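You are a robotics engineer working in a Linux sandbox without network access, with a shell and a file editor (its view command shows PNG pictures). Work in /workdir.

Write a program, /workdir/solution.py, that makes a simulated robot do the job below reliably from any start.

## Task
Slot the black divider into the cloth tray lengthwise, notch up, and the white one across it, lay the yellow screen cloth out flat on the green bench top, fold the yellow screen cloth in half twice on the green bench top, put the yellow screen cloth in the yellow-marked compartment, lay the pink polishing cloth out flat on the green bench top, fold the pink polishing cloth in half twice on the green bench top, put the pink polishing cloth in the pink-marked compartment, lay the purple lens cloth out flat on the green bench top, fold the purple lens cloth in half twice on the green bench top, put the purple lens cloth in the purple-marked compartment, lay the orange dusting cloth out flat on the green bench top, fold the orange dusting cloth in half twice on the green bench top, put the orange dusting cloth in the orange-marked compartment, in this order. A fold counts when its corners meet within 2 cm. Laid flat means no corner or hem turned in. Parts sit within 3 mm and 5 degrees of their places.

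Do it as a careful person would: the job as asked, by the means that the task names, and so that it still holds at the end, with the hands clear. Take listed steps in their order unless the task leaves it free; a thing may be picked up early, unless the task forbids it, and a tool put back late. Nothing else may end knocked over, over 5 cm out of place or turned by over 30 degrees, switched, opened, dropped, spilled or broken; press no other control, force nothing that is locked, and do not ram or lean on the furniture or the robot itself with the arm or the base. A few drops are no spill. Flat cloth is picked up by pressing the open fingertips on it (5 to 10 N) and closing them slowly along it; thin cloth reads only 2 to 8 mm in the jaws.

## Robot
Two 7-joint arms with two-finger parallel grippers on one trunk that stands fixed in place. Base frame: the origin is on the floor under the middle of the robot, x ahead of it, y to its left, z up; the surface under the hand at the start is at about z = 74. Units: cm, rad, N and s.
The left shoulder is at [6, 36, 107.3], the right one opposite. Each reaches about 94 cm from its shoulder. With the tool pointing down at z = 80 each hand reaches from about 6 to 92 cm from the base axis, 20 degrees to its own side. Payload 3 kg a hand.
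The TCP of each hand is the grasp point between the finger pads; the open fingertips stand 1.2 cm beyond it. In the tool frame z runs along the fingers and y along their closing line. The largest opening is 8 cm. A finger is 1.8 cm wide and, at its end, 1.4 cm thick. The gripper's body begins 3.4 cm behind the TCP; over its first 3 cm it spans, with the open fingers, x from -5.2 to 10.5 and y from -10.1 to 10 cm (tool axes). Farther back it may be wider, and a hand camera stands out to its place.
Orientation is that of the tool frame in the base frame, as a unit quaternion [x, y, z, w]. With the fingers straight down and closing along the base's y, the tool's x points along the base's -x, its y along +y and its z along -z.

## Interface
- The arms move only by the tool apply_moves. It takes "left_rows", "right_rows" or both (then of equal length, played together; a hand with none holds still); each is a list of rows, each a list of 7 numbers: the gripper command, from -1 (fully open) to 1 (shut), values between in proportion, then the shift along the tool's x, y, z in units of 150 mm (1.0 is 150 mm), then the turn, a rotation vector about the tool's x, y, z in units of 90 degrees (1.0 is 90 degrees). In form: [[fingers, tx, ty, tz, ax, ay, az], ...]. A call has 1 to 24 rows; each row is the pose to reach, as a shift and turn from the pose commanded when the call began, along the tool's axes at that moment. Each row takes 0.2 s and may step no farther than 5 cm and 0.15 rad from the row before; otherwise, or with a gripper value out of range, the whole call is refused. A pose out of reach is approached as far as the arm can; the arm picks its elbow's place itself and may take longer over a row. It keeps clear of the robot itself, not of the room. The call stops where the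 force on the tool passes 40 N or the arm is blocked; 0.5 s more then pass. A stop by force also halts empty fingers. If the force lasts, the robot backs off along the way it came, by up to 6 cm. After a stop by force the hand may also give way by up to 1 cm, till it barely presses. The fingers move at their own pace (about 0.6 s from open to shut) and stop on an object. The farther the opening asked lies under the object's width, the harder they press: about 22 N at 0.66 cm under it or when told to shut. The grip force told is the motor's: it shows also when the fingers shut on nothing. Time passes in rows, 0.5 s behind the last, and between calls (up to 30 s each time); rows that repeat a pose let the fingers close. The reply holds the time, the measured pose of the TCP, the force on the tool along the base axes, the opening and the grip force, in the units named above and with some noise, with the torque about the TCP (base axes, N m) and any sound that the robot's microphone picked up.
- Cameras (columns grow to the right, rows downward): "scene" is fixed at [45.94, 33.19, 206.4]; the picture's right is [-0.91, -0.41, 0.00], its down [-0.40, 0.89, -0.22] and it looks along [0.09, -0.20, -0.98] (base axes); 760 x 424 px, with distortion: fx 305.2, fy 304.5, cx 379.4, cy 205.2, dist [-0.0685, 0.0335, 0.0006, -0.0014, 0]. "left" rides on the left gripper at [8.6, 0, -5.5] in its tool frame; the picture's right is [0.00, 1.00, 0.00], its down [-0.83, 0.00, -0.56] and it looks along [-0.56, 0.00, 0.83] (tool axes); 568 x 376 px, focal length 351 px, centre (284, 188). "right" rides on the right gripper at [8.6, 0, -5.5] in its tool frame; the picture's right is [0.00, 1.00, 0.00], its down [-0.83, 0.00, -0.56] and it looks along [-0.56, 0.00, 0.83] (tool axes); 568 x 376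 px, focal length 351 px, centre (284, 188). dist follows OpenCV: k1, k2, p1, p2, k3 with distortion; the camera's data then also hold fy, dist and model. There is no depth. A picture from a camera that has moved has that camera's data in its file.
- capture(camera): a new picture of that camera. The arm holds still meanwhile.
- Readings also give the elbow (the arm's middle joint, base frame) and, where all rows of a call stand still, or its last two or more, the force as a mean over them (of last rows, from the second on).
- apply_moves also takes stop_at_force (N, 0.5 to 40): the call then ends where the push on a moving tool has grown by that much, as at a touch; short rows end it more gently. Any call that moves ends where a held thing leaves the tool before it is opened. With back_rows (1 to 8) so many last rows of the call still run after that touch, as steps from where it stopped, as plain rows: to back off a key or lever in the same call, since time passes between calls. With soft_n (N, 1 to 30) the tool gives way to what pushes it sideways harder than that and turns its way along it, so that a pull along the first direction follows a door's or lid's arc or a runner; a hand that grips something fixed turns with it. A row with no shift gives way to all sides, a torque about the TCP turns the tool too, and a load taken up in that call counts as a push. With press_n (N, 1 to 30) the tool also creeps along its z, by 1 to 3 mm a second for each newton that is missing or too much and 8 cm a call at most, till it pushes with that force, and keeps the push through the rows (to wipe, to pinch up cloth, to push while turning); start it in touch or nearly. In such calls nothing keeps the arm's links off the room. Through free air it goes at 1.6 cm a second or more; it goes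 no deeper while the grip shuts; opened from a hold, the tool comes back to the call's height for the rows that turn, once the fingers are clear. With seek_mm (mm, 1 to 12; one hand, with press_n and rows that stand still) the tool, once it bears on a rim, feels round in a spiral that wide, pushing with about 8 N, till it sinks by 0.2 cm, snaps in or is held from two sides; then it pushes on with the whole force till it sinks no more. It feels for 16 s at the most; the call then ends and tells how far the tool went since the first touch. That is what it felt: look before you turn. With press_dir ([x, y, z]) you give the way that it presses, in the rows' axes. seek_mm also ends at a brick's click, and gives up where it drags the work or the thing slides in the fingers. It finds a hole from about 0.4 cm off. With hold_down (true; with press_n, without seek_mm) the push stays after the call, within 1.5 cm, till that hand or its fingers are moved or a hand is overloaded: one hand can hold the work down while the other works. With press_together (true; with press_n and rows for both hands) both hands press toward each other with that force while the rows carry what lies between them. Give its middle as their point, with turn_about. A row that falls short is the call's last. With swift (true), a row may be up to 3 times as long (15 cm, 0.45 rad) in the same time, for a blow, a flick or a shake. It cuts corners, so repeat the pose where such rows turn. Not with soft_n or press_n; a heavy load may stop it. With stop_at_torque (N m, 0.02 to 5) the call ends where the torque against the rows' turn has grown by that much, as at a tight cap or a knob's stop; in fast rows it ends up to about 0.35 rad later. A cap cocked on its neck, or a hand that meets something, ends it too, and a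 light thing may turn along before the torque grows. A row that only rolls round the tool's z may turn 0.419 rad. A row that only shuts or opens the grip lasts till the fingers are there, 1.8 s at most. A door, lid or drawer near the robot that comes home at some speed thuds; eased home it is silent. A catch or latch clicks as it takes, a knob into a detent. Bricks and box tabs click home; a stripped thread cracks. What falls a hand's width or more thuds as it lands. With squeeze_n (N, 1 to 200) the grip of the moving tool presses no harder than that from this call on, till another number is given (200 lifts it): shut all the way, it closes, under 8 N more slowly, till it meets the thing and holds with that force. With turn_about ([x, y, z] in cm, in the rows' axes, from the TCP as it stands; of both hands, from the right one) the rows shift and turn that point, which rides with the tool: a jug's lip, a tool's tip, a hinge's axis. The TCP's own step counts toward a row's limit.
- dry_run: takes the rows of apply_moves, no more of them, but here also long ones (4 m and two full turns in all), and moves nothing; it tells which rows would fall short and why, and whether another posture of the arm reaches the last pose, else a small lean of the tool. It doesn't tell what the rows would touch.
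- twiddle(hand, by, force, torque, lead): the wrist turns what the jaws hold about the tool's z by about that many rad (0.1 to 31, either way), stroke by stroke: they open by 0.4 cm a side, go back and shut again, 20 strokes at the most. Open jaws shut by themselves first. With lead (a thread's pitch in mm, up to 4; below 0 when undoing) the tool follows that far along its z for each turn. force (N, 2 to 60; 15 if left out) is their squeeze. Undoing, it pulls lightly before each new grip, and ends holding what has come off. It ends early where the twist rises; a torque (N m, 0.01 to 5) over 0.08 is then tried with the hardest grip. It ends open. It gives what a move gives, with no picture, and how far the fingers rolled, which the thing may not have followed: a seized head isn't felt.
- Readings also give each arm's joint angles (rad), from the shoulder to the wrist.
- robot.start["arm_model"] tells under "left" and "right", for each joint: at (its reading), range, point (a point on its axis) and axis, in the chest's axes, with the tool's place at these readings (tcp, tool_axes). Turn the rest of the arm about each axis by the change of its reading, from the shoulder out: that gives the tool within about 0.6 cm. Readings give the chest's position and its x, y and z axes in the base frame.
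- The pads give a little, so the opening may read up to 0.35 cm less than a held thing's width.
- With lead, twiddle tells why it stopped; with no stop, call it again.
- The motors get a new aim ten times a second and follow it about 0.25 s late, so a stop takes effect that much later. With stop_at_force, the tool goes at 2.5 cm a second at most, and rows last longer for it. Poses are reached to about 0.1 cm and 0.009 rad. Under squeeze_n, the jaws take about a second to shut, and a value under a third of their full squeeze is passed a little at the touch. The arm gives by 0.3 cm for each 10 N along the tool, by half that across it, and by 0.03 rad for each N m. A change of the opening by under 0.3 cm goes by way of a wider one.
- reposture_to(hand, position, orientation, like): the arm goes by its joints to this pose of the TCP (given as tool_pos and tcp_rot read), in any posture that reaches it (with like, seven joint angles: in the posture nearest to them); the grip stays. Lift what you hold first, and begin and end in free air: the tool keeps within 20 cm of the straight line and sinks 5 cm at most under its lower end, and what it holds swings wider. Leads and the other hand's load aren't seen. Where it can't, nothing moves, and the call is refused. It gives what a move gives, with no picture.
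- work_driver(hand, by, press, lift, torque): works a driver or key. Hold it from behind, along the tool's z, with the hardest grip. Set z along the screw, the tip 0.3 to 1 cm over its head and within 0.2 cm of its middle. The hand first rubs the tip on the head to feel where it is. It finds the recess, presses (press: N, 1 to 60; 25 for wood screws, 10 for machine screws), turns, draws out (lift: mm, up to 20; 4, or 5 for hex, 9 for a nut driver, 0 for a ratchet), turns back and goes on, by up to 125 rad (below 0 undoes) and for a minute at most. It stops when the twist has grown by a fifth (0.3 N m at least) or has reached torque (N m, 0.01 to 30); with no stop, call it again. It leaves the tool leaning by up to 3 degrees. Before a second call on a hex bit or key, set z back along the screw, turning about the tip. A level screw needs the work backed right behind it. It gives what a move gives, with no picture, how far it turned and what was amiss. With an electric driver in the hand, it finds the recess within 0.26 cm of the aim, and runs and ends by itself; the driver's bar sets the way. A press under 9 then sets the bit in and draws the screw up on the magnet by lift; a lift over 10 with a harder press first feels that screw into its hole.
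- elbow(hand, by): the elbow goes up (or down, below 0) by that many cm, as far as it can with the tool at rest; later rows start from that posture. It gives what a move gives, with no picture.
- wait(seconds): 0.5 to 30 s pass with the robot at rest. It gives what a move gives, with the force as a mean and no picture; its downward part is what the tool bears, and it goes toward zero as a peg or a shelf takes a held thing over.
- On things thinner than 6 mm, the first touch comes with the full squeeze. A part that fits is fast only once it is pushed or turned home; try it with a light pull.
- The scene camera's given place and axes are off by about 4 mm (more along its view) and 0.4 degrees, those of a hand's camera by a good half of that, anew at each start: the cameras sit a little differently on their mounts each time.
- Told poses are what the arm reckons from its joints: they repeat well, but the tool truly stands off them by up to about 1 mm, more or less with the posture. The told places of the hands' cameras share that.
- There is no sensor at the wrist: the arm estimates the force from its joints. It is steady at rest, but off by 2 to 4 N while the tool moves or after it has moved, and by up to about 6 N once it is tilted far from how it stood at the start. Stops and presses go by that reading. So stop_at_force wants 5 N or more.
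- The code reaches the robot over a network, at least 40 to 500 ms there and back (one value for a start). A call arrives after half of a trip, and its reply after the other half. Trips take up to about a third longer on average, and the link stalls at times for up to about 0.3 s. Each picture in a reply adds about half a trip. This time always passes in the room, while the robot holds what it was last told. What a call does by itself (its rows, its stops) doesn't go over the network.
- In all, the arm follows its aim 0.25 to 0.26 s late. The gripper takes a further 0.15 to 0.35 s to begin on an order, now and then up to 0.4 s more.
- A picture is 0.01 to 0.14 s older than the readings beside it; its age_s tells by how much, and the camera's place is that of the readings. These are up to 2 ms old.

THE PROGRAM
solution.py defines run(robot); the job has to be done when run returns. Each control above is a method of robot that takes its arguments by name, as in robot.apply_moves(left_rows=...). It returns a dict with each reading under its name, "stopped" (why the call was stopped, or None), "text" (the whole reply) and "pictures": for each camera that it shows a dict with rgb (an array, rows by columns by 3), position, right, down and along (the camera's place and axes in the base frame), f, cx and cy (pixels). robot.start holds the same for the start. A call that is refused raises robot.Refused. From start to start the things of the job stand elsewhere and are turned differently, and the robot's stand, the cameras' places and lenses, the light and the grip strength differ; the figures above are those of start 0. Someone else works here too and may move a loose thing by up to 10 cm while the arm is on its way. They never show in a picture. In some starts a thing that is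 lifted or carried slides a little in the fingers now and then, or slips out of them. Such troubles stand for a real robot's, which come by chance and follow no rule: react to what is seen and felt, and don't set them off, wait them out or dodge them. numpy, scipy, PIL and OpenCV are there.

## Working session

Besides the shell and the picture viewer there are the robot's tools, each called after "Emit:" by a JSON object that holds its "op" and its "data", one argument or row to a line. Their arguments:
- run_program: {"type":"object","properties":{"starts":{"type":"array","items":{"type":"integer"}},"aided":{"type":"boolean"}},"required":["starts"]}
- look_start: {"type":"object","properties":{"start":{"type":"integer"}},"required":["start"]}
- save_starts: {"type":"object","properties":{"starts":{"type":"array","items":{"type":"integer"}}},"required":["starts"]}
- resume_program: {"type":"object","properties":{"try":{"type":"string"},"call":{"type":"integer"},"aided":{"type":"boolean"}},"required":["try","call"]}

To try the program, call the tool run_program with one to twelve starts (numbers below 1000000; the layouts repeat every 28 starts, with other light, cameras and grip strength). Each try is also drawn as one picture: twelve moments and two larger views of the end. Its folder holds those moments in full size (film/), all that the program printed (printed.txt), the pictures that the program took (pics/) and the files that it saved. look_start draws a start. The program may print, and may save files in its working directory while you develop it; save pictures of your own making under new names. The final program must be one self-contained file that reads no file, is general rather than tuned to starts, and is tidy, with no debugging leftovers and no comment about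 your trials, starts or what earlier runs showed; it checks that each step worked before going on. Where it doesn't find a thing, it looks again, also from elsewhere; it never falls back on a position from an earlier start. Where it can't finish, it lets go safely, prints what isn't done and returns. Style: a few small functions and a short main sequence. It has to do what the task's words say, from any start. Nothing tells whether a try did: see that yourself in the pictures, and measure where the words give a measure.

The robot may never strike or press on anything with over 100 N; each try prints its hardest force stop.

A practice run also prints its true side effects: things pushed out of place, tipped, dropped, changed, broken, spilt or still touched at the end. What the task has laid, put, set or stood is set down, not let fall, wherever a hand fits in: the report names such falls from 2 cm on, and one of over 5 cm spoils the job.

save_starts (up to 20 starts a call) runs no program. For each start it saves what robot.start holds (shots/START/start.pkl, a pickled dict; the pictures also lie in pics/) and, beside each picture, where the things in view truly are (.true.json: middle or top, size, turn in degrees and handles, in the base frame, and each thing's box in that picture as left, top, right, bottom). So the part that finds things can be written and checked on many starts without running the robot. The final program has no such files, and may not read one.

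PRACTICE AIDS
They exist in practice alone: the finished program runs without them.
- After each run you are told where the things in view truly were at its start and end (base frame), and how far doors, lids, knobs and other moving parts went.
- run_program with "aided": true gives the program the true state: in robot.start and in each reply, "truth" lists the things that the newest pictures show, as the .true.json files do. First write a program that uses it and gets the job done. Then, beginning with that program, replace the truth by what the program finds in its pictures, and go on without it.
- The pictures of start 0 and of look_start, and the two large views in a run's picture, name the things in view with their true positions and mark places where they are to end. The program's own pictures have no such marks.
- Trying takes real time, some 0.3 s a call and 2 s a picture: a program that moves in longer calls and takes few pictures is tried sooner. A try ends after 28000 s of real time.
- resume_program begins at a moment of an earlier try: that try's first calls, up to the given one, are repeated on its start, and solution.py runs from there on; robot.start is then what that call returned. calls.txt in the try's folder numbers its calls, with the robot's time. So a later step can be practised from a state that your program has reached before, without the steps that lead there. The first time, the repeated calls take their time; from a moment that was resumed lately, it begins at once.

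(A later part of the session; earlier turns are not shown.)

```bash
cd /workdir; sed -n 300,415p src/4_cloth.py; cat src/1_core.py
```

```text
        half = unit(unit(apart) * (1 - share) + [0, SIDE[holder] * share, 0]) * (norm(apart) * (1 - share) + span * share) / 2
        for hand, sign in ((holder, 1), (taker, -1)):
            place = middle * (1 - share) + np.append(HANG_AXIS, z) * share + sign * half
            yaw = np.interp(share, [0, 0.6], [start[hand][3], facing(hand)])
            ways[hand].append(pose(place, place[2], yaw, start[hand][4] * (1 - share) + pitch * share, 0))
    rig.move(ways, pace=4.2)


def hand_over(rig, holder):
    taker = OTHER[holder]
    level_hands(rig, holder, min(norm(rig.place(holder) - rig.place(taker)) - 0.5, 13), HANG_Z - 9, 45)
    check_grip(rig, taker)
    away = HANG_AXIS + [0, 24 * SIDE[holder]]
    rig.move({holder: [pose(gap=8), pose(), pose(), pose(away), pose(z=HANG_Z - 20, yaw=approach_yaw(holder), pitch=60)],
              taker: [pose(), pose(), pose(), pose(z=HANG_Z - 4), pose(HANG_AXIS, HANG_Z, facing(taker) - 30, 0)]})


def swing_round(rig, spots, onward, run, rise):
    """Bring the hands to a step from their spots, keeping the cloth between them stretched."""
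    start = {hand: rig.measured(hand) for hand in SIDE}
    spans = [norm(both["left"][:2] - both["right"][:2]) for both in (start, spots)]
    ways = {hand: [] for hand in SIDE}
    for share in np.linspace(0, 1, 5)[1:]:
        now = {hand: start[hand] + share * (spot + [*(run * onward), rise, 0, 0, 0, 0] - start[hand])
               for hand, spot in spots.items()}
        middle = (now["left"][:2] + now["right"][:2]) / 2
        for hand, spot in now.items():
            ways[hand].append(pose(middle + np.interp(share, [0, 1], spans) / 2 * unit(spot[:2] - middle), *spot[2:6]))
    rig.move(ways, smooth=True, hold=3)
    check_grip(rig, *SIDE)


def lay_down(rig, place, span, ahead):
    """Draw a cloth that hangs between the hands backward onto the bench, and let go of it at a place."""
    spots, onward = abreast(place, span, ahead), -towards(ahead)
    run = place[0] - 63
    swing_round(rig, spots, onward, run, 28)
    corners(rig, "hanging"); log("   F", rig.state["left_force"], rig.state["right_force"])  #dbg
    carry(rig, spots, onward, [(run, 24.5), (run + 4, 21), (-4, 2.8), (0, 0.6)], pace=2.5)
    carry(rig, spots, onward, [(gap / 2 - 0.5, 0.6, gap) for gap in (1, 2, 3, 4, 4, 4)] + [(2, 2, 4, 4), (2, 6, 4, 10)], pace=1.2)


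def open_in_air(rig, site, colour):
    """Regrip till the cloth hangs by a corner, take a far hem too and lay it down with one fold left in it."""
    if pick_up(rig, site, colour) == "right":
        put_down(rig, "right", site.work + 6 * LEFTWARD)
        return
    rig.move({"left": [pose(), pose(HANG_AXIS, HANG_Z, facing("left") - 40)],
              "right": [pose((55, -42), 104, 100, 0), pose((55, -30), 104, approach_yaw("right"), 55)]})
    holder = "left"
    for _ in range(7):
        rig.raise_elbows()
        shape, margin = hanging_shape(rig, holder, colour)
        log("  hang", holder, "t", rig.state["t"], "low", shape[:, 2].min().round(1), "margin", margin)  #dbg
        if shape[:, 2].min() > -1.15 * CLOTH_SIDE:
            spot, bulk = corner_hold(shape)
            side = min(bulk, key=lambda side: max(bulk[side], 2.5) + (turn_for(holder, side) / 75) ** 2)
            if take_hanging(rig, holder, spot, side):
                hand_over(rig, holder)
                holder = OTHER[holder]
        elif take_hanging(rig, holder, *min(hem_holds(shape, margin), key=lambda hold: abs(turn_for(holder, hold[1])))):
            span = norm(rig.place("left") - rig.place("right")) + 0.5
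            level_hands(rig, holder, span, HANG_Z - 17, 15)
            return lay_down(rig, site.work + [-4.5, 2], span, 18 * SIDE[holder])
    raise Mishap("the cloth would not open")


# --------------------------------------------------- flattening and folding

def survey(rig, site, colour, place):
    """Outline of the cloth in the work area, seen from above a place."""
    rig.move({"left": [pose(z=BENCH_Z + 14, gap=8), view_pose(np.append(place, BENCH_Z), 45, -90, -28)],
              "right": [pose(rig.place("right")[:2] - 8 * LEFTWARD, BENCH_Z + 14, gap=8),
                        pose(site.work - [5, 34], BENCH_Z + 22, 45, 0, 0)]})
    rig.raise_elbows()
    picture = rig.look("left")
    outline, bench = site.note_cloths(picture).get(colour), see_spread(picture, "green")
    site.edge = np.percentile(bench[np.abs(bench[:, 1] - place[1]) < 20, 0], 0.3)
    log("   edge", site.edge)  #dbg
    keep_survey(rig, picture, outline, site.work)  #dbg
    if outline is None:
        raise Mishap(f"the {colour} cloth is not in the work area")
    return outline


def misshape(outline, width, length):
    """How far, at worst, an outline is from a full rectangle of a size."""
    box = see_rectangle(outline)
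    sides = norm(box - np.roll(box, -1, axis=0))
    blunt = max(-depth_in(outline, corner) for corner in box)
    ragged = max(abs(depth_in(np.float32(box), xy)) for xy in outline)
    log("  shape", sides, "blunt %.2f ragged %.2f" % (blunt, ragged))  #dbg
    return max(blunt, ragged, *0.6 * np.abs(np.sort(sides) - [width, width, length, length]))


def far_hem(site, outline):
    """Left and right corner of a straight, square hem on the far side of an outline, or None."""
    found = []
    tips = see_corners(outline)
    for right, ahead, back in tips:
        for left, on, behind in tips:
            along = heading(left - right)
            bends = np.array([heading(ahead), heading(-behind), heading(back) - 90, heading(on) - 90]) - along
            awkward = max(0, abs(wrap(along - 95)) - 40) + 20 * max(0, reach("left", left) - 78, reach("right", right) - 78)
            awkward += 40 * (min(site.room_at(left + 2.4 * towards(along - 135)), site.room_at(right + 2.4 * towards(along - 45))) < 3.3)
            found.append((abs(norm(left - right) - CLOTH_SIDE + 0.5) + np.abs(wrap(bends)).sum() / 12 + awkward / 4, left, right))
    flaw, left, right = min(found, key=lambda hem: hem[0], default=(np.inf,) * 3)
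    log("  hem flaw", np.round(flaw, 1), left, right)  #dbg
    return (left, right) if flaw < 11 else None


def lay_by_hem(rig, site, left, right):
    """Lift a cloth by both corners of its far hem, pull that hem taut and draw the cloth out flat."""
    middle, ahead = (left + right) / 2, heading(right - left) + 90
    inward = -towards(ahead)
    if not take_corners(rig, {"left": left, "right": right}, inward):
"""Slot two dividers into a tray, then lay out, fold and stow four cloths.

Lengths are in cm and angles in degrees, in the robot's base frame.
"""
import re
from contextlib import suppress

import cv2
import numpy as np
from scipy.ndimage import distance_transform_edt, map_coordinates
from scipy.optimize import least_squares
from scipy.spatial.transform import Rotation

SIDE = {"left": 1, "right": -1}
OTHER = {"left": "right", "right": "left"}
SHOULDER = {"left": np.array([6.0, 36.0]), "right": np.array([6.0, -36.0])}
CAMERA_PLACE = np.array([8.6, 0.0, -5.5])
CAMERA_AXIS = np.array([-0.56, 0.0, 0.83])
BENCH_Z = 74.0
TOUCH_Z = BENCH_Z + 1.2
TRAY_FLOOR_Z = BENCH_Z + 0.4
TRAY_RIM_Z = BENCH_Z + 4.0
COLOURS = ("yellow", "pink", "purple", "orange")


class Mishap(Exception):
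    """A step did not go as planned."""


# ---------------------------------------------------------------- geometry

def norm(v):
    return np.linalg.norm(v, axis=-1)


def unit(v):
    return v / np.maximum(norm(v), 1e-9)[..., None]


def heading(v):
    return np.degrees(np.arctan2(v[1], v[0]))


def towards(angle):
    return np.array([np.cos(np.radians(angle)), np.sin(np.radians(angle))])


def wrap(angle, span=360):
    return (angle + span / 2) % span - span / 2


def turned(points, angle):
    """Points (2D or 3D) turned about the vertical."""
    size = np.shape(points)[-1]
    return points @ Rotation.from_euler("z", -angle, degrees=True).as_matrix()[:size, :size]


# ------------------------------------------------------------------ motion

def tool_axes(yaw, pitch=0.0, roll=0.0):
    """Fingers down, camera facing along yaw; pitch swings the fingers forward."""
    return Rotation.from_euler("ZYX", [yaw, -pitch, roll], degrees=True).as_matrix() * [-1, 1, -1]


def tool_angles(axes):
    return Rotation.from_matrix(axes * [-1, 1, -1]).as_euler("ZYX", degrees=True) * [1, -1, 1]


def pose(xy=(None, None), z=None, yaw=None, pitch=None, roll=None, gap=None):
    """A waypoint of a hand; whatever is left out stays as it is."""
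    return np.array([xy[0], xy[1], z, yaw, pitch, roll, gap], float)


def view_pose(target, distance, yaw, pitch):
    """The waypoint at which a hand's camera looks at a 3D point."""
    place = target - tool_axes(yaw, pitch) @ (CAMERA_PLACE + distance * CAMERA_AXIS)
    return pose(place, place[2], yaw, pitch, 0)


def bearing(hand, xy):
    return heading(xy - SHOULDER[hand])


def reach(hand, xy):
    return norm(xy - SHOULDER[hand])


def easy_yaw(hand, xy, yaw, span=360):
    """The yaw, give or take whole spans, nearest the middle of the wrist's range."""
    middle = bearing(hand, xy[:2]) - 45 * SIDE[hand]
    return middle + wrap(yaw - middle, span)


class Rig:
    """The robot, moved by waypoints in the base frame."""

    def __init__(self, robot):
        self.robot = robot
        self.state = robot.start
        self.aim = {hand: self.measured(hand) for hand in SIDE}
        self.mount = {hand: np.zeros(6) for hand in SIDE}
        if len(robot.start.get("pictures") or {}) < 3: robot.start["pictures"] = {h: dict(rgb=np.ones((99, 200, 3)) * FINGER_TINT) for h in SIDE}  #dbg
        self.cast = {hand: colour_cast(robot.start["pictures"][hand]) for hand in SIDE}
        self.rest = {"left": pose((58, 26), 106, -60, 0, 0, 8), "right": pose((44, -60), 106, 60, 0, 0, 8)}

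    def place(self, hand):
        return np.array(self.state[hand + "_tool_pos"], float)

    def axes(self, hand):
        return Rotation.from_quat(self.state[hand + "_tcp_rot"]).as_matrix()

    def width(self, hand):
        return self.state[hand + "_width"]

    def holds(self, hand):
        return self.aim[hand][6] < 0.1 and self.width(hand) > 0.11

    def measured(self, hand):
        place = self.place(hand)
        yaw, pitch, roll = tool_angles(self.axes(hand))
        return pose(place, place[2], easy_yaw(hand, place, yaw), pitch, roll, self.width(hand))

    def look(self, hand):
        picture = remounted(self.robot.capture(camera=hand)["pictures"][hand], self.mount[hand])
        return dict(picture, rgb=np.uint8(np.clip(picture["rgb"] / self.cast[hand] + 0.5, 0, 255)))

    def raise_elbows(self):
        """Bring back an elbow that has drifted to the side; the hands must be in free air.

        The left elbow is kept leaning inward, away from the wall beside it.
        """
        for hand, lean, play in (("left", 0.17, 0.24), ("right", 0, 0.3)):
            joints, place = self.state[hand + "_joint angles"], self.measured(hand)
            if abs(joints[2] - lean) > play and place[4] < 35:
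                swing, twist = SIDE[hand] * np.radians([-bearing(hand, place[:2]), place[3] - bearing(hand, place[:2])])
                upright = [swing - lean, joints[1], lean, joints[3], 0, joints[5], twist]
                before = self.state["t"]  #dbg
                with suppress(self.robot.Refused):
                    self.state = self.robot.reposture_to(hand=hand, position=place[:3].tolist(), like=[*map(float, upright)],
                                                         orientation=list(self.state[hand + "_tcp_rot"]))
                log("   elbow", before, self.state["t"] - before, hand, joints[:3], self.state[hand + "_joint angles"][:3], norm(self.place(hand) - place[:3]), self.state["stopped"])  #dbg

    def move(self, ways, pace=4.7, hold=0, smooth=False, **options):
        """Take each hand through its waypoints, in step with the other.

        Returns whether a touch that was asked for ended the move. A knock is a Mishap;
        after a stop without force, the move goes on.
        """
        legs = max(len(way) for way in ways.values())
        paths = np.array([[self.aim[hand]] + way + [pose()] * (legs - len(way)) for hand, way in ways.items()])
        for leg in range(legs):
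            paths[:, leg + 1] = np.where(np.isnan(paths[:, leg + 1]), paths[:, leg], paths[:, leg + 1])
        for attempt in range(5):
            paths[:, 0, :6] = [self.measured(hand)[:6] for hand in ways]
            stopped, leg = self.follow(dict(zip(ways, paths)), row_moments(paths, pace, hold, smooth), options)
            if not stopped:
                return False
            if "force" in stopped:
                break
            paths = paths[:, min(leg + (attempt > 1 and "reach" in stopped), paths.shape[1] - 2):]
        if "reach" in stopped or "force" in stopped and "stop_at_force" in options:
            return "force" in stopped
        raise Mishap(stopped)

    def follow(self, paths, moments, options):
        """Play the rows of some paths; returns why and on which leg they were stopped, if so."""
        for first in range(0, len(moments), 24):
            part = moments[first:first + 24]
            tracks = {hand: np.array([np.interp(part, range(len(path)), column) for column in path.T]).T
                      for hand, path in paths.items()}
            rows = {hand + "_rows": [self.row(hand, point) for point in track] for hand, track in tracks.items()}
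            try:
                self.state = self.robot.apply_moves(**rows, **options)
            except self.robot.Refused as refusal:
                self.stay(*paths)
                raise Mishap(f"a move was refused: {refusal}") from None
            trace(self, tracks, options)  #dbg
            stopped, short = self.state["stopped"], re.search("out of reach.*", self.state["text"])
            if short and len(paths) == 2 and not stopped:  # such a row ends a call of both hands
                stopped = short[0]
            found = re.search(r"rows? (\d+)", stopped or "")
            last = min(int(found[1]), len(part)) - 1 if found else -1
            self.aim.update({hand: track[last] for hand, track in tracks.items()})
            if stopped:
                self.stay(*paths)
                return stopped, int(np.ceil(part[last])) - 1
            if first + 24 < len(moments) and any(norm(self.place(hand) - self.aim[hand][:3]) > 0.25 for hand in paths):
                return "a hand falls short", int(part[-1])
        return None, None

    def feel_down(self, hand):
        """Lower a hand slowly till it touches; returns its height. A stop as it sets off is the joints' friction."""
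        start, down = self.place(hand)[2], {hand: [pose(z=TOUCH_Z - 0.4)]}
        self.move(down, pace=0.08, stop_at_force=5)
        if self.place(hand)[2] > start - 0.15:
            log("   false touch", self.state["t"], hand, start, self.place(hand))  #dbg
            self.move({hand: [pose(z=start - 0.3)]}, pace=0.08)
            self.move(down, pace=0.08, stop_at_force=5)
        return self.place(hand)[2]

    def feel_in(self, hand):
        """Press what the shut hand holds on a rim and feel round till it sinks."""
        self.state = self.robot.apply_moves(**{hand + "_rows": [[1, 0, 0, 0, 0, 0, 0]] * 2}, press_n=10, seek_mm=4)
        log("   seek", self.state["t"], self.place(hand), self.state["stopped"], [l for l in self.state["text"].split("\n") if "seek" in l or "felt" in l or "sank" in l])  #dbg
        self.stay(hand)

    def stay(self, *hands):
        for hand in hands:
            self.aim[hand][:6] = self.measured(hand)[:6]

    def row(self, hand, point):
        axes = self.axes(hand)
        shift = (point[:3] - self.place(hand)) @ axes / 15
        turn = Rotation.from_matrix(axes.T @ tool_axes(*point[3:6])).as_rotvec(degrees=True) / 90
        return [float(value) for value in (np.clip(1 - point[6] / 4, -1, 1), *shift, *turn)]


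def row_moments(paths, pace, hold, smooth):
    """Where along the paths' legs the rows fall, so that no row steps too far."""
    step = np.abs(np.diff(paths, axis=1))
    turn = np.hypot(step[..., 3] + step[..., 5], step[..., 4])
    rows = np.maximum(np.maximum(norm(step[..., :3]) / pace, turn / 8).max(axis=0), 1)
    marks = np.append(0, np.cumsum(rows if smooth else np.ceil(rows)))
    share = np.linspace(0, 1, int(np.ceil(marks[-1] * (1.5 if smooth else 1))) + 1)[1:]
    if smooth:
        share = share ** 2 * (3 - 2 * share)
    return np.interp(np.append(share, [1] * hold) * marks[-1], marks, range(len(marks)))
```

```bash
cd /workdir; cat src/2_vision.py src/3_tray.py
```

```text
# ------------------------------------------------------------------ vision

# Lowest hue, highest hue and lowest saturation.
TINTS = {"yellow": (42, 80, 0.45), "pink": (305, 358, 0.22), "purple": (238, 290, 0.25),
         "orange": (5, 28.5, 0.42), "green": (130, 190, 0.3), "brown": (28.5, 48, 0.27)}
FINGER_TINT = np.array([0.94, 1.025, 1.035])


def colour_cast(picture):
    """A hand camera's gain in each colour, from the grey roots of the open fingers."""
    roots = np.float32(picture["rgb"])[-15:, np.r_[45:85, -85:-45]]
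    gain = np.median(roots, axis=(0, 1)) / FINGER_TINT
    return gain / gain.mean()


def remounted(picture, error):
    """The picture with its camera shifted and turned by an error given in the camera's axes."""
    axes = np.array([picture["right"], picture["down"], picture["along"]], float)
    right, down, along = Rotation.from_rotvec(error[3:], degrees=True).as_matrix() @ axes
    return dict(picture, position=picture["position"] + error[:3] @ axes, right=right, down=down, along=along)


def project(picture, points):
    """Pixels at which 3D points show."""
    seen = (points - picture["position"]) @ np.array([picture["right"], picture["down"], picture["along"]]).T
    return picture["f"] * seen[:, :2] / np.maximum(seen[:, 2:], 1e-3) + [picture["cx"] - 0.5, picture["cy"] - 0.5]


def rays(picture, pixels):
    slope = (np.reshape(pixels, (-1, 2)) - [picture["cx"] - 0.5, picture["cy"] - 0.5]) / picture["f"]
    return slope @ np.array([picture["right"], picture["down"]]) + picture["along"]


def on_level(picture, pixels, z):
    """Where pixels lie on the level plane at height z."""
    ray, eye = rays(picture, pixels), picture["position"]
    return np.float32(eye[:2] + ray[:, :2] * (z - eye[2]) / np.minimum(ray[:, 2:], -1e-3))


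def hsv(picture):
    return cv2.split(cv2.cvtColor(cv2.GaussianBlur(np.float32(picture["rgb"]) / 255, (0, 0), 0.8), cv2.COLOR_RGB2HSV))


def tint_mask(picture, colour, against_grey=False):
    low, high, pale = TINTS[colour]
    if against_grey:
        cast = np.median(picture["rgb"], axis=(0, 1))
        picture = dict(picture, rgb=picture["rgb"] / cast * cast.mean())
        low, high, pale = low - 6, high + 8, 0.2
    hue, saturation, value = hsv(picture)
    return np.uint8((hue > low) & (hue < high) & (saturation > pale) & (saturation * value > 0.03))


def square(size):
    return np.ones((size, size), np.uint8)


def contours(mask, mode=cv2.RETR_EXTERNAL):
    return [c for c in cv2.findContours(mask, mode, cv2.CHAIN_APPROX_NONE)[0] if len(c) > 40]


def middle_of(outline):
    moments = cv2.moments(np.float32(outline))
    return np.array([moments["m10"], moments["m01"]]) / moments["m00"]


def see_marks(picture):
    """Middles of the tray's coloured frames that show whole, by colour."""
    marks = {}
    for colour in COLOURS:
        for contour in contours(tint_mask(picture, colour), cv2.RETR_LIST):
            outline = on_level(picture, contour, TRAY_FLOOR_Z)
            area, box = cv2.contourArea(outline), np.prod(cv2.minAreaRect(outline)[1])
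            if cv2.contourArea(contour, oriented=True) > 0 and 85 < area < 135 and area > 0.93 * box:
                marks[colour] = middle_of(outline)
    return marks


def see_bars(picture, shade, top_z):
    """Black or white bars standing over the bench, each as (middle, direction, length) of its top edge."""
    _, saturation, value = hsv(picture)
    green = tint_mask(picture, "green")
    if not green.any():
        return []
    ground = green | tint_mask(picture, "brown")
    bright = value > 0.7 * np.median(value[green > 0])
    bars = []
    for contour in contours(cv2.morphologyEx(np.uint8((saturation < 0.27) & (bright == (shade == "white"))),
                                             cv2.MORPH_OPEN, square(3))):
        blob = cv2.drawContours(np.zeros_like(green), [contour], 0, 1, -1)
        around = cv2.dilate(blob, square(11)) > cv2.dilate(blob, square(7))
        outline = on_level(picture, contour, top_z)
        _, size, angle = cv2.minAreaRect(outline)
        if max(size) < 12 or min(size) > 7 or ground[around].mean() < 0.55:
            continue
        angle += 90 * (size[0] < size[1])
        along, across = turned(outline - picture["position"][:2], -angle).T
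        far = np.percentile(across, 90 if across.mean() > 0 else 10)
        middle = [(along.min() + along.max()) / 2, far - 0.15 * np.sign(far)]
        bars.append((picture["position"][:2] + turned(middle, angle), angle, np.ptp(along)))
    return bars


def see_cloth(picture, colour, z=BENCH_Z + 0.15):
    """Outline of a cloth that lies at height z, or None."""
    core = cv2.morphologyEx(tint_mask(picture, colour), cv2.MORPH_OPEN, square(3))
    solid = cv2.erode(core, square(21))
    outlines = [on_level(picture, contour, z) for contour in contours(core)
                if (cv2.drawContours(np.zeros_like(core), [contour], 0, 1, -1) & solid).any()]
    outlines = [outline for outline in outlines if 25 < cv2.contourArea(outline) < 900]
    return max(outlines, key=cv2.contourArea, default=None)


def see_spread(picture, colour):
    """The places on the bench's level at which a colour shows."""
    mask = cv2.morphologyEx(tint_mask(picture, colour), cv2.MORPH_OPEN, square(5))
    return on_level(picture, np.argwhere(mask)[:, ::-1], BENCH_Z)


def colours_along(picture, places, z):
    """The colours that show at a row of places, about height z."""
    points = np.array([[*xy, z + rise] for rise in (-0.3, 0, 0.3) for xy in places])
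    pixels = np.float32(project(picture, points)).reshape(3, -1, 2)
    return cv2.remap(np.float32(picture["rgb"]), pixels, None, cv2.INTER_LINEAR, borderMode=cv2.BORDER_REPLICATE).mean(axis=0)


def see_notch(picture, middle, angle, z):
    """Where a bar's face is cut through at height z, or None."""
    along = np.arange(-8, 8, 0.04)
    face = colours_along(picture, middle + along[:, None] * towards(angle), z)
    before, after = np.roll(face, 16, axis=0), np.roll(face, -16, axis=0)
    narrowness = norm(face - (before + after) / 2) - norm(before - after)
    peak = narrowness.argmax()
    contrast = norm(face - (before + after)[peak] / 2) * (np.abs(along - along[peak]) < 0.64)
    log("   notch", narrowness[peak], along[peak])  #dbg
    return middle + along[contrast > contrast.max() / 2].mean() * towards(angle) if narrowness[peak] > 18 else None


def see_dark_line(picture, place, angle, z):
    """Where a black bar, seen from above, crosses a line through a place. Its sharp edge tells it from its shadow."""
    run = np.arange(-13, 13, 0.04)
    value = colours_along(picture, place + run[:, None] * towards(angle), z).max(axis=1)
    fall = (np.roll(value, 4) - np.roll(value, -4)) * (np.abs(run - run[value.argmin()]) < 1.2)
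    edge = np.abs(fall).argmax()
    return place + (run[edge] + 0.22 * np.sign(fall[edge])) * towards(angle) if value.min() < 0.65 * np.median(value) else None


def see_corners(outline):
    """Sharp outward corners of an outline, each as (tip, one edge's direction, the other's)."""
    ring = outline if cv2.contourArea(outline, oriented=True) > 0 else outline[::-1]
    ring = np.vstack([ring, ring[:1]])
    run = np.append(0, np.cumsum(norm(np.diff(ring, axis=0))))
    ring = np.column_stack([np.interp(np.arange(0, run[-1], 0.1), run, column) for column in ring.T])
    ahead = unit(np.roll(ring, -35, axis=0) - np.roll(ring, -6, axis=0))
    behind = unit(np.roll(ring, 35, axis=0) - np.roll(ring, 6, axis=0))
    chord = unit(np.roll(ring, -20, axis=0) - np.roll(ring, 20, axis=0))
    bulge = np.sum((ring - np.roll(ring, 20, axis=0)) * turned(chord, -90), axis=1)
    peaks = (bulge > 0.8) & (bulge == np.max([np.roll(bulge, shift) for shift in range(-15, 16)], axis=0))
    return list(zip(ring[peaks], ahead[peaks], behind[peaks]))


def see_rectangle(outline, ahead=0):
    """Corners of the four-sided fit to an outline, looking ahead: near left, near right, far right, far left."""
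    middle, _, angle = cv2.minAreaRect(outline)
    facings = ahead + wrap(angle - ahead, 90) + np.array([90, 180, 270, 0])
    points = np.column_stack([outline - middle, np.ones(len(outline))])
    lines = np.array([[*towards(side), -np.max(points[:, :2] @ towards(side))] for side in facings])
    for _ in range(3):
        depths = -points @ lines.T
        clear = np.sort(depths)[:, 1] > 1.5
        for index, side in enumerate(facings):
            out, along = turned(points[clear & (depths.argmin(axis=1) == index), :2], -side).T
            if len(out) > 20:
                slope, offset = np.polyfit(along, out, 1)
                lines[index] = np.append(turned([1, -slope], side), -offset) / np.hypot(1, slope)
    meets = np.cross(lines, np.roll(lines, -1, axis=0))
    return middle + meets[:, :2] / meets[:, 2:]


# ------------------------------------------------------- tray and dividers

# Length, direction in the tray and height of the notch's middle over the lower edge.
DIVIDERS = {"black": (34.2, 0, 2.7), "white": (32.2, 90, 0.7)}
DIVIDER_HEIGHT = 3.4
STAND_Z = BENCH_Z + 0.8
GRIP_HEIGHT = 2.2
GRIP_OFFSET = 2.2


def look_at(rig, hand, xy, turn=0, distance=50):
    """Picture of a place on the bench, from as nearly above as the arm reaches."""
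    xy = np.array(xy, float)
    pitch = np.interp(reach(hand, xy), [45, 85], [-25, 8])
    view = view_pose(np.append(xy, BENCH_Z), distance, bearing(hand, xy) + turn, pitch)
    rig.move({hand: [view], OTHER[hand]: [rig.rest[OTHER[hand]]]})
    rig.raise_elbows()
    return rig.look(hand)


def tray_pose(marks):
    """Middle of the tray and the direction of its long side."""
    corners = np.array(list(marks.values()))
    spokes = sorted(corners - corners.mean(axis=0), key=heading)
    sides = spokes[0] + spokes[1], spokes[1] + spokes[2]
    long_side, short_side = sorted(sides, key=norm, reverse=True)
    angle = heading(long_side)
    return corners.mean(axis=0), angle + wrap(heading(short_side) - angle, 90) / 2


class Site:
    """Where things on the bench were last seen."""

    def __init__(self, marks):
        self.marks = marks
        self.stands = {}
        self.cloths = {}
        self.edge = None
        self.right_edge = self.tray[1] - 24

    @property
    def tray(self):
        return tray_pose(self.marks)[0]

    @property
    def stand(self):
        return np.mean([middle for middle, _ in self.stands.values()] or [self.tray + [24, 25]], axis=0)

    @property
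    def work(self):
        """Middle of the free patch of bench beside the tray."""
        return np.array([48, max(self.tray[1] + 38, 0)])

    def note_cloths(self, picture):
        """Keep and return the outlines of the cloths that a picture shows on the bench."""
        seen = {colour: see_cloth(picture, colour) for colour in COLOURS}
        self.cloths = {colour: outline for colour, outline in seen.items()
                       if outline is not None and middle_of(outline)[1] > self.right_edge}
        return self.cloths

    def room_at(self, xy):
        """How far a place is from the walls and bars that a finger must not come down on."""
        run = np.linspace(-17, 17, 35)[:, None]
        tray, angle = tray_pose(self.marks)
        walls = [(tray + offset * towards(side + 90), side) for side in (angle, angle + 90) for offset in (-17, 0, 17)]
        return min(norm(middle + run * towards(side) - xy).min() for middle, side in walls + list(self.stands.values()))


def find_marks(rig, hand, known=None):
    """All four marks of the tray. Once their pattern is known, seeing some of them is enough."""
    guess = tray_pose(known)[0] if known else (45, -30)
    places = [guess, (45, -42), (45, -18), (58, -30)]
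    for attempt in range(8):
        seen = see_marks(look_at(rig, hand, places.pop(0), (0, 20, -20)[attempt % 3] - 20 * (hand == "left")))
        log("   marks", seen)  #dbg
        if len(seen) == len(COLOURS):
            return seen
        if known and seen:
            before, now = (np.array([marks[colour] for colour in seen]) for marks in (known, seen))
            angle = heading(now[-1] - now[0]) - heading(before[-1] - before[0])
            return {colour: now.mean(axis=0) + turned(xy - before.mean(axis=0), angle) for colour, xy in known.items()}
        places.insert(0 if seen else len(places), np.mean(list(seen.values()), axis=0) if seen else guess)
    raise Mishap("the tray was not found")


def calibrate(rig, hand, tray):
    """Find how the hand's camera really sits, from the tray's marks seen from several sides."""
    pictures = [look_at(rig, hand, tray, turn, distance) for turn, distance in ((50, 52), (0, 42), (-50, 52))]
    sights = [(picture, COLOURS.index(colour), project(picture, np.array([[*xy, TRAY_FLOOR_Z]])))
              for picture in pictures for colour, xy in see_marks(picture).items()]

    def misfit(unknown):
        marks = np.column_stack([tray + unknown[6:].reshape(4, 2), [TRAY_FLOOR_Z] * 4])
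        misses = [project(remounted(picture, unknown[:6]), marks[[mark]]) - pixel for picture, mark, pixel in sights]
        return np.append(misses, 1.5 * unknown[:6])

    rig.mount[hand] = rig.mount[hand] + least_squares(misfit, np.zeros(14)).x[:6]
    fit = least_squares(misfit, np.zeros(14)); log("calib", hand, len(sights), fit.x[:6], "rms", fit.fun[:-6].std().round(2), "tray", tray + fit.x[6:].reshape(4, 2).mean(0))  #dbg


def find_divider(rig, hand, shade, guess):
    """Middle and direction of a divider in its stand, with its notch the right way up."""
    length, _, notch_height = DIVIDERS[shade]
    for place in (guess, (68, -20), (68, 5), (55, -5)):
        picture = look_at(rig, hand, place, -bearing(hand, np.array(place)) / 2)
        for closer in range(4):
            bars = [bar for bar in see_bars(picture, shade, STAND_Z + DIVIDER_HEIGHT) if bar[2] < length + 2]
            log("   bars", shade, bars)  #dbg
            if not bars:
                break
            middle, angle, seen = max(bars, key=lambda bar: bar[2])
            if closer and seen > length / 2 and norm(middle - place) < 3:
                notch = see_notch(picture, middle, angle, STAND_Z + notch_height)
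                if notch is not None:
                    return notch, angle
            place = middle
            rig.move({hand: [view_pose(np.append(place, STAND_Z + 3), 33 + closer, wrap(angle + 90, 180), 2 * closer)]})
            picture = rig.look(hand)
    raise Mishap(f"the {shade} divider was not found")


def divider_grip(hand, middle, angle):
    """Where and at what yaw a hand holds a divider, clear of the notch."""
    facing = bearing(hand, middle) - 20 * SIDE[hand]
    yaw = facing + wrap(angle - facing, 180)
    return middle - GRIP_OFFSET * towards(yaw), yaw


def take_divider(rig, hand, middle, angle, floor_z):
    xy, yaw = divider_grip(hand, middle, angle)
    rig.move({hand: [pose(xy - 3 * unit(xy - SHOULDER[hand]), BENCH_Z + 14, yaw, 0, 0, 3), pose(xy, floor_z + 5.5)]})
    if not rig.move({hand: [pose(z=floor_z + GRIP_HEIGHT)]}, stop_at_force=8):
        rig.move({hand: [pose(gap=1), pose(gap=0)]}, hold=1)
    rig.move({hand: [pose(z=floor_z + GRIP_HEIGHT + 2), pose(z=TRAY_RIM_Z + 6)]}, pace=2)
    log("  took", rig.width(hand))  #dbg


def lower_divider(rig, hand, middle, angle, floor_z):
    """Lower a divider to a floor, jiggling and feeling it into the slots that it meets; tells whether it got there."""
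    xy, yaw = divider_grip(hand, middle, angle)
    home = floor_z + GRIP_HEIGHT
    rig.move({hand: [pose(xy, home + 7.5, yaw, 0, 0), pose(z=home + 5)]}, pace=3.5)
    if not rig.holds(hand):
        raise Mishap("the divider is not in the fingers")
    jiggle = [pose(xy + turned([0.3, 0.12] * towards(45 * step), yaw), home + 3.9 - 0.04 * step) for step in range(36)]
    if rig.move({hand: [pose(z=home + 4)] + jiggle + [pose(xy), pose(z=home - 0.1)]}, pace=0.3, stop_at_force=8):
        rig.move({hand: [pose(xy + (rig.place(hand)[:2] - xy) @ towards(yaw) * towards(yaw))]})
    thing(rig, hand, "down")  #dbg
    height = np.inf
    while home + 0.5 < rig.place(hand)[2] < height - 0.3:
        height = rig.place(hand)[2]
        rig.feel_in(hand)
        thing(rig, hand, "sought")  #dbg
    if rig.place(hand)[2] < home + 0.5:
        return True
    rig.move({hand: [pose(z=home + 9)]}, pace=1)
    return False


def press_home(rig, hand):
    """Let go of a divider, press on its top edge and check its height."""
    top = TRAY_FLOOR_Z + DIVIDER_HEIGHT + TOUCH_Z - BENCH_Z
    rig.move({hand: [pose(gap=2), pose(), pose(z=top + 1.2), pose(), pose(gap=0)]}, pace=2)
    touched = rig.move({hand: [pose(z=top - 0.6)]}, pace=0.2, stop_at_force=7)
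    height = rig.place(hand)[2] - top
    thing(rig, hand, f"pressed {touched} {height:.2f}")  #dbg
    rig.move({hand: [pose(z=top + 8), pose(gap=8)]})
    if not touched or abs(height) > 0.2:
        raise Mishap("a divider does not stand on the tray's floor")


def slot_in(rig, site, hand, shade):
    """Set the divider that a hand holds into the tray; if it will not go in, put it back in its stand."""
    for _ in range(4):
        tray, angle = tray_pose(site.marks)
        log("  tray", tray, angle)  #dbg
        if lower_divider(rig, hand, tray, angle + DIVIDERS[shade][1], TRAY_FLOOR_Z):
            return press_home(rig, hand)
        site.marks = find_marks(rig, hand, site.marks)
    if lower_divider(rig, hand, *site.stands[shade], STAND_Z):
        rig.move({hand: [pose(gap=3), pose(), pose(), pose(z=BENCH_Z + 14)]})
    raise Mishap(f"the {shade} divider would not go in")


def beside_slots(rig, site):
    """Middle and direction of the black divider if an end of it has missed its slot, else None."""
    site.marks = find_marks(rig, "right", site.marks)
    picture, (tray, angle) = rig.look("right"), tray_pose(site.marks)
    slots = [tray + run * towards(angle) for run in (-15, 15)]
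    ends = [see_dark_line(picture, slot, angle + 90, TRAY_FLOOR_Z + DIVIDER_HEIGHT / 2) for slot in slots]
    if any(end is None for end in ends):
        raise Mishap("the black divider does not show in the tray")
    log("  seat", turned(np.subtract(ends, slots), -angle)[:, 1])  #dbg
    return (np.mean(ends, axis=0), heading(ends[1] - ends[0])) if norm(np.subtract(ends, slots)).max() > 0.4 else None


def fit_divider(rig, site, shade):
    """Take a divider from its stand to its slots. The white one only goes down if both are in place."""
    hand = min(SIDE, key=lambda hand: max(reach(hand, site.stands[shade][0]), reach(hand, site.tray)))
    site.marks = find_marks(rig, hand, site.marks)
    site.stands[shade] = find_divider(rig, hand, shade, site.stands[shade][0])
    divider_error(rig, hand, shade, *site.stands[shade])  #dbg
    take_divider(rig, hand, *site.stands[shade], STAND_Z)
    for _ in range(5):
        slot_in(rig, site, hand, shade)
        hand, astray = "right", shade == "black" and beside_slots(rig, site)
        if not astray:
            return
        take_divider(rig, hand, *astray, TRAY_FLOOR_Z)
    slot_in(rig, site, hand, shade)
```

```bash
cd /workdir; ls -d */ | head -30; ls runs | tail -40 | tr '\n' ' '; for d in runs/12[1-4]_*; do if grep -q "rel stowed" $d/log.txt 2>/dev/null; then echo $d; grep -E "rel (pushed|brushed|drape|let go|stowed)|  tips |  up |overhang" $d/log.txt; fi; done
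```

```text
__pycache__/
dev/
pics/
runs/
shots/
src/
src_088/
src_098/
src_108/
src_111/
src_119/
src_120/
src_121/
start0/
view/
118_start32 119_start27 120_start152 120_start153 120_start154 120_start155 120_start156 120_start157 120_start158 120_start159 120_start160 120_start161 120_start163 120_start167 121_start168 121_start169 121_start170 121_start171 121_start172 121_start173 121_start174 121_start175 121_start176 121_start177 121_start178 121_start179 122_start32 123_start32 124_start178 124_start180 124_start181 124_start182 124_start183 124_start184 124_start185 124_start186 124_start187 124_start188 124_start189 124_start190 runs/121_start168
   rel pushed [[0.8, -0.9, 0.7], [0.2, 0.2, 0.2], [1.1, -1.3, 0.3], [0.5, -0.5, 0.0]] 1.7
   overhang 2.97
    tips 0.43 [[0.5, -0.7, -1.6], [-0.5, 0.1, -1.6], [1.1, -0.0, -0.6], [0.6, 0.0, -0.3]]
    up 0.43 [[0.5, -0.6, -1.6], [-0.5, 0.1, -1.6], [1.1, -0.0, -0.7], [0.6, 0.1, -0.3]]
   rel drape [[3.7, 0.6, 4.4], [4.3, -0.9, 4.4], [4.3, 0.5, 3.5], [4.3, 0.1, 3.0]] 1.7
   rel let go [[7.8, 0.9, 2.4], [8.6, -0.4, 0.6], [7.9, 0.8, 0.6], [7.7, 0.1, 0.5]] 2.4
   rel stowed [[8.1, 1.0, 1.5], [8.6, -0.4, 0.6], [7.9, 0.8, 0.6], [7.7, 0.1, 0.5]] 1.8
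runs/121_start169
   rel pushed [[1.0, -1.2, 0.9], [0.5, -0.4, 0.1], [1.2, 0.3, -0.4], [1.4, 0.1, -0.6]] 2.0
   overhang 3.33
    tips 0.48 [[1.5, -0.1, -1.3], [0.6, 0.0, -1.5], [-0.3, 0.1, -0.1], [-0.2, 0.2, 0.4]]
    up 0.47 [[1.4, -0.1, -1.4], [0.5, 0.0, -1.5], [-0.4, 0.1, -0.2], [-0.2, 0.1, 0.3]]
   rel drape [[4.1, 1.5, 4.0], [4.3, 0.3, 4.4], [4.4, -0.6, 2.8], [4.3, -0.6, 2.4]] 2.6
   rel let go [[7.5, 1.5, 1.7], [7.9, 0.4, 0.7], [6.6, -0.7, 0.6], [6.2, -0.6, 0.5]] 2.7
   rel stowed [[7.6, 1.6, 1.3], [7.9, 0.4, 0.7], [6.6, -0.7, 0.6], [6.2, -0.6, 0.5]] 2.7
runs/121_start170
   rel pushed [[0.1, 0.7, -1.8], [0.3, 0.3, -2.7], [0.9, -0.4, -0.6], [1.3, -0.2, -0.7]] 2.3
   overhang 3.46
    tips 0.58 [[-0.8, 0.2, 1.2], [0.3, 1.1, 1.9], [0.3, 0.1, -0.2], [0.4, 0.1, 0.4]]
    up 0.53 [[-0.8, 0.2, 1.3], [0.2, 0.2, 2.4], [0.3, 0.1, -0.1], [0.4, 0.1, 0.5]]
   rel drape [[4.4, -1.2, 1.8], [4.4, 0.1, 0.5], [4.2, 0.5, 3.0], [4.3, 0.5, 2.4]] 2.5
   rel let go [[7.2, -0.6, 0.5], [4.5, 0.2, 0.5], [6.9, 0.3, 1.2], [6.5, 0.2, 1.0]] 2.8
   rel stowed [[7.4, -0.6, 0.5], [4.5, 0.2, 0.5], [7.0, 0.3, 0.9], [6.5, 0.2, 0.8]] 3.0
runs/121_start173
   rel pushed [[-0.0, 2.4, -3.0], [0.0, 0.1, 0.0], [0.4, -0.6, 0.2], [0.3, -0.3, 0.0]] 4.4
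   overhang 2.37
    tips 0.34 [[-4.5, 1.8, -0.7], [-0.8, -0.0, -0.5], [0.3, 0.0, 0.2], [0.5, -0.0, 0.7]]
    up 0.34 [[-4.5, 2.0, 0.0], [-0.9, -0.0, -0.5], [0.3, 0.1, 0.2], [0.6, 0.0, 0.7]]
   rel drape [[5.3, -4.6, 3.0], [4.2, -0.9, 3.0], [4.2, 0.2, 2.4], [4.2, 0.5, 2.0]] 5.2
   rel let go [[6.9, -4.0, 0.5], [6.2, -0.6, 1.4], [5.9, -0.0, 1.2], [5.7, -0.2, 0.9]] 4.1
   rel stowed [[6.7, -4.4, 1.4], [6.3, -0.6, 1.0], [5.9, 0.0, 0.9], [5.8, -0.2, 0.7]] 4.5
runs/121_start175
   rel pushed [[0.1, 0.7, -1.0], [0.9, 1.4, -3.0], [1.3, 0.3, -1.0], [1.5, 0.4, -1.1]] 2.3
   overhang 3.89
    tips 0.48 [[-0.7, 0.2, 0.9], [-1.4, 0.4, 2.1], [0.3, 0.1, 1.0], [-0.4, 0.1, 1.4]]
    up 0.46 [[-0.6, 0.1, 0.9], [-1.4, 0.1, 2.3], [0.4, 0.1, 1.0], [-0.4, 0.1, 1.4]]
   rel drape [[4.3, -0.9, 1.8], [4.5, -1.5, 0.6], [4.3, 0.1, 1.7], [4.3, -0.6, 1.2]] 2.0
   rel let go [[8.1, -1.0, 2.1], [7.5, -1.8, 0.5], [6.7, -0.5, 0.5], [6.2, -0.7, 0.8]] 2.3
   rel stowed [[9.7, -1.4, 0.8], [8.0, -1.5, 0.5], [6.7, -0.6, 0.5], [6.5, -0.9, 0.5]] 3.2
runs/121_start177
   rel pushed [[0.4, -0.0, -0.8], [1.1, 1.5, -2.0], [1.0, -1.2, -0.2], [1.1, -1.5, -0.4]] 3.4
   overhang 4.22
    tips 0.5 [[-0.0, 0.1, -0.6], [0.1, 1.1, 2.0], [1.9, 0.4, -0.9], [1.6, 0.4, -0.6]]
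    up 0.47 [[-0.0, 0.2, -0.6], [0.1, 0.2, 2.3], [1.9, 0.3, -0.9], [1.7, 0.3, -0.6]]
   rel drape [[5.4, 0.5, 4.4], [4.2, -0.1, 0.4], [4.4, 1.8, 3.6], [4.5, 1.5, 3.5]] 4.2
   rel let go [[8.8, 0.1, 1.4], [4.9, 0.1, 0.5], [7.4, 1.6, 0.8], [7.3, 1.5, 0.7]] 4.0
   rel stowed [[9.5, 0.3, 0.5], [4.9, 0.1, 0.5], [7.6, 1.6, 0.6], [7.3, 1.5, 0.5]] 4.6
runs/121_start179
   rel pushed [[0.7, -0.6, 0.6], [0.5, 0.3, -0.1], [0.8, -0.0, -0.1], [1.7, -0.3, -1.0]] 1.9
   overhang 3.41
    tips 0.46 [[0.4, -0.1, -1.5], [-0.6, 0.0, -1.3], [-0.2, 0.2, -0.7], [0.1, 0.2, 1.9]]
    up 0.42 [[0.4, -0.1, -1.5], [-0.5, 0.0, -1.4], [-0.1, 0.1, -0.7], [0.1, 0.2, 1.8]]
   rel drape [[4.2, 0.7, 4.3], [4.3, -0.3, 4.2], [4.3, -0.5, 3.5], [4.4, 0.0, 1.0]] 3.4
   rel let go [[7.5, 1.1, 2.7], [7.9, -0.1, 1.9], [7.3, -0.3, 1.6], [5.2, -0.1, 0.5]] 3.4
   rel stowed [[7.9, 1.1, 1.6], [8.1, -0.1, 1.3], [7.4, -0.3, 1.1], [5.2, -0.1, 0.5]] 3.2
runs/122_start32
   rel pushed [[1.6, -1.6, 0.8], [1.0, -0.6, 0.3], [0.9, 0.8, -0.6], [1.7, -0.6, -0.7]] 2.9
   overhang 4.1
    tips 0.44 [[1.3, -0.1, -1.4], [0.4, -0.0, -1.6], [-0.6, 0.0, -0.9], [0.6, 0.1, -0.0]]
    up 0.44 [[1.3, -0.1, -1.5], [0.4, -0.1, -1.8], [-0.6, 0.0, -0.9], [0.6, 0.1, -0.1]]
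   rel drape [[4.1, 1.7, 4.1], [4.1, 0.7, 4.5], [4.2, -0.4, 3.8], [4.3, 0.3, 2.8]] 2.1
   rel let go [[7.7, 2.1, 1.0], [8.2, 0.8, 0.9], [7.8, -0.6, 0.6], [6.9, 0.5, 0.5]] 2.7
   rel stowed [[7.7, 2.1, 1.0], [8.2, 0.8, 0.8], [7.8, -0.6, 0.5], [6.9, 0.5, 0.5]] 2.7
runs/123_start32
   rel pushed [[0.4, 0.4, -0.3], [0.4, 0.1, -1.2], [1.9, -1.9, 0.3], [1.5, -1.8, 0.1]] 2.9
   overhang 3.63
   rel brushed [[-1.2, 0.3, 4.7], [0.3, 0.7, 0.7], [-1.7, -1.7, 0.6], [-2.0, -1.6, 0.5]] 4.7
    tips 0.44 [[-1.1, 0.4, -3.4], [-1.2, 0.1, 0.3], [1.7, 0.3, -1.9], [1.6, 1.3, -0.5]]
    up 0.42 [[-1.1, 0.4, -3.4], [-1.2, 0.1, 0.3], [1.8, 0.3, -1.9], [2.1, 0.3, -0.9]]
   rel drape [[5.0, -0.4, 6.1], [4.2, -1.3, 2.5], [4.2, 1.4, 4.6], [4.3, 1.9, 3.6]] 3.8
   rel let go [[9.7, 0.3, 0.6], [9.7, -0.3, 0.5], [8.1, 1.9, 0.7], [7.8, 1.5, 0.5]] 2.7
   rel stowed [[9.7, 0.3, 0.6], [9.7, -0.3, 0.5], [8.1, 1.9, 0.7], [7.8, 1.5, 0.5]] 2.7
runs/124_start180
   rel pushed [[1.0, 0.9, -0.3], [0.6, -0.1, -0.5], [2.1, -2.1, 0.4], [1.6, -1.2, 0.1]] 3.3
   overhang 2.93
   rel brushed [[-1.0, 0.7, 2.6], [-0.8, -0.1, 1.6], [-0.8, -2.1, 0.7], [-1.1, -1.1, 0.6]] 3.4
    tips 0.42 [[-1.6, 0.7, -1.5], [0.7, 0.1, -0.4], [1.9, 0.1, -0.4], [1.4, 0.2, 0.8]]
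    up 0.38 [[-1.6, 0.8, -1.4], [0.8, 0.1, -0.5], [2.0, 0.1, -0.4], [1.4, 0.1, 0.8]]
   rel drape [[4.7, -1.4, 4.3], [4.3, 0.4, 3.2], [4.3, 1.5, 3.3], [4.3, 1.2, 2.0]] 3.5
   rel let go [[7.7, -0.8, 1.5], [7.6, 0.0, 0.5], [6.7, 1.5, 0.8], [5.8, 0.8, 0.5]] 2.7
   rel stowed [[9.8, -0.4, 1.9], [7.8, -0.1, 0.5], [6.8, 1.5, 0.6], [5.8, 0.8, 0.5]] 4.3
runs/124_start182
   rel pushed [[0.4, -0.5, 1.1], [-0.1, 0.7, -1.3], [0.3, -0.0, 0.1], [0.4, -0.4, 0.0]] 2.7
   overhang 2.54
   rel brushed [[-0.4, -0.8, 4.3], [-0.2, -0.2, 1.1], [-1.4, -0.2, 2.1], [-1.5, -0.6, 2.1]] 3.3
    tips 0.74 [[-0.0, -1.0, -2.1], [0.4, 0.2, 0.5], [0.6, 0.1, -1.2], [1.0, 0.2, -1.0]]
    up 0.67 [[0.0, -1.0, -2.2], [0.5, 0.2, 0.4], [0.6, 0.1, -1.3], [1.0, 0.1, -1.1]]
   rel drape [[3.1, 0.3, 4.9], [4.4, -0.0, 2.4], [4.3, 0.6, 3.7], [4.4, 1.0, 3.5]] 2.8
   rel let go [[8.2, 0.3, 3.4], [9.1, -0.5, 0.5], [7.7, -0.1, 0.7], [7.8, 0.4, 0.6]] 3.1
   rel stowed [[10.2, 0.7, 2.2], [8.7, -0.3, 0.5], [7.8, -0.2, 0.6], [7.8, 0.4, 0.5]] 3.0
runs/124_start184
   rel pushed [[0.4, 0.8, -0.7], [1.9, 0.2, -2.1], [1.8, -2.6, 0.1], [1.8, -2.3, -0.1]] 3.8
   overhang 4.53
   rel brushed [[-0.2, 0.3, -0.3], [-0.7, -0.5, -1.2], [-2.5, -2.8, 1.4], [-2.4, -2.6, 1.2]] 4.2
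    tips 0.65 [[-0.3, 0.2, 1.6], [1.7, 1.8, 2.0], [3.4, 0.8, -1.1], [3.2, 0.9, -1.0]]
    up 0.6 [[-0.2, 0.1, 1.6], [1.8, 0.7, 3.0], [3.6, 0.7, -1.0], [3.2, 0.8, -0.8]]
   rel drape [[4.2, -0.6, 1.5], [4.9, 1.4, 0.5], [4.2, 3.5, 3.6], [4.4, 3.3, 3.3]] 4.6
   rel let go [[8.0, -0.1, 0.5], [4.6, 1.8, 0.5], [7.8, 3.3, 1.4], [7.8, 3.2, 0.7]] 3.8
   rel stowed [[8.5, -0.4, 0.5], [4.7, 1.8, 0.5], [8.0, 3.2, 1.0], [7.8, 3.2, 0.7]] 4.3
runs/124_start185
   rel pushed [[0.5, -0.5, 0.6], [0.6, 0.1, 0.6], [0.8, 0.2, 0.0], [1.5, -0.5, -0.3]] 1.3
   overhang 3.36
   rel brushed [[-1.5, -0.1, 3.6], [-1.3, -0.7, 2.8], [-1.0, 0.1, 2.5], [-0.7, -0.5, 0.8]] 2.9
    tips 0.44 [[-0.1, -0.4, -3.0], [0.6, -0.0, -2.1], [-0.1, 0.1, -1.7], [0.7, 0.1, 0.7]]
    up 0.44 [[-0.1, -0.3, -2.9], [0.6, -0.0, -2.0], [-0.0, 0.1, -1.7], [0.6, 0.2, 0.7]]
   rel drape [[3.8, 0.3, 5.7], [4.1, 0.7, 4.8], [4.2, -0.2, 4.3], [4.2, 0.5, 2.0]] 3.7
   rel let go [[8.9, 0.3, 2.7], [8.4, 0.5, 2.3], [8.5, -0.1, 2.0], [6.8, 0.5, 0.5]] 3.1
   rel stowed [[9.4, 0.3, 1.4], [8.9, 0.5, 1.2], [8.9, -0.2, 0.9], [6.6, 0.5, 0.5]] 2.9
runs/124_start186
   rel pushed [[14.9, -1.8, 1.4], [0.2, -0.2, -0.3], [1.6, -0.4, 0.0], [1.4, 0.1, -0.2]] 14.9
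   overhang 3.64
   rel brushed [[12.1, -1.2, 1.3], [-1.0, -0.5, 1.8], [-1.1, -0.7, 2.5], [-0.8, -0.2, 1.8]] 13.2
    tips 0.37 [[0.7, -9.8, 2.9], [0.7, 1.3, -3.0], [1.0, 0.0, -1.7], [0.2, 0.1, -0.7]]
    up 0.37 [[0.8, -2.9, 17.0], [-0.1, 0.8, -3.3], [0.9, 0.1, -1.6], [0.2, 0.1, -0.7]]
   rel drape [[-9.6, 1.2, 0.5], [5.1, 0.6, 6.0], [4.1, 0.8, 4.4], [4.3, -0.2, 3.4]] 15.7
   rel let go [[-9.5, 1.3, 0.5], [7.7, 0.8, 4.8], [8.0, 0.6, 1.4], [7.4, 0.1, 1.0]] 17.8
   rel stowed [[-9.6, 1.1, 0.5], [10.0, -0.2, 0.8], [8.1, 0.6, 0.7], [7.5, -0.0, 0.5]] 19.6
runs/124_start187
   rel pushed [[0.6, -0.3, 0.4], [0.3, 0.0, 0.1], [0.3, -0.2, -0.1], [0.8, 0.1, -0.8]] 1.3
   overhang 3.02
   rel brushed [[-1.4, -0.7, 3.5], [-1.5, -0.3, 3.5], [-1.4, -0.4, 3.3], [-0.7, 0.0, 1.1]] 2.6
    tips 0.43 [[0.4, -0.1, -2.8], [0.2, 0.1, -2.6], [0.5, 0.1, -2.2], [0.1, 0.2, 0.3]]
    up 0.43 [[0.5, -0.2, -2.7], [0.2, 0.0, -2.6], [0.5, 0.1, -2.3], [0.1, 0.2, 0.3]]
   rel drape [[4.0, 0.8, 5.5], [4.1, 0.4, 5.3], [4.2, 0.7, 5.0], [4.2, -0.1, 2.4]] 3.2
   rel let go [[8.4, 0.9, 2.7], [8.4, 0.3, 2.5], [8.3, 0.4, 2.3], [6.9, -0.1, 0.5]] 2.9
   rel stowed [[9.0, 0.9, 1.3], [9.0, 0.3, 1.1], [8.8, 0.3, 0.9], [6.6, -0.2, 0.5]] 2.7
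runs/124_start190
   rel pushed [[0.8, -0.4, 0.7], [0.6, -0.2, 0.6], [0.6, -0.8, 0.2], [1.1, -1.0, 0.1]] 1.0
   overhang 2.8
   rel brushed [[-1.4, -0.7, 2.4], [-1.5, -0.3, 2.4], [-1.4, -0.8, 1.7], [-1.3, -1.0, 1.2]] 1.4
    tips 0.43 [[0.3, -0.2, -2.1], [0.0, -0.1, -2.0], [0.8, 0.1, -1.3], [1.2, 0.1, -0.4]]
    up 0.41 [[0.3, -0.2, -2.0], [0.1, -0.1, -2.0], [0.8, 0.0, -1.3], [1.2, 0.1, -0.4]]
   rel drape [[4.0, 0.5, 4.9], [4.1, 0.0, 4.8], [4.2, 0.6, 4.1], [4.4, 0.9, 3.2]] 1.8
   rel let go [[8.2, 0.7, 1.9], [8.3, 0.0, 1.2], [7.8, 0.5, 0.6], [7.2, 0.7, 0.5]] 1.7
   rel stowed [[8.3, 0.7, 1.0], [8.4, -0.0, 1.0], [7.9, 0.6, 0.6], [7.2, 0.7, 0.5]] 1.5
```

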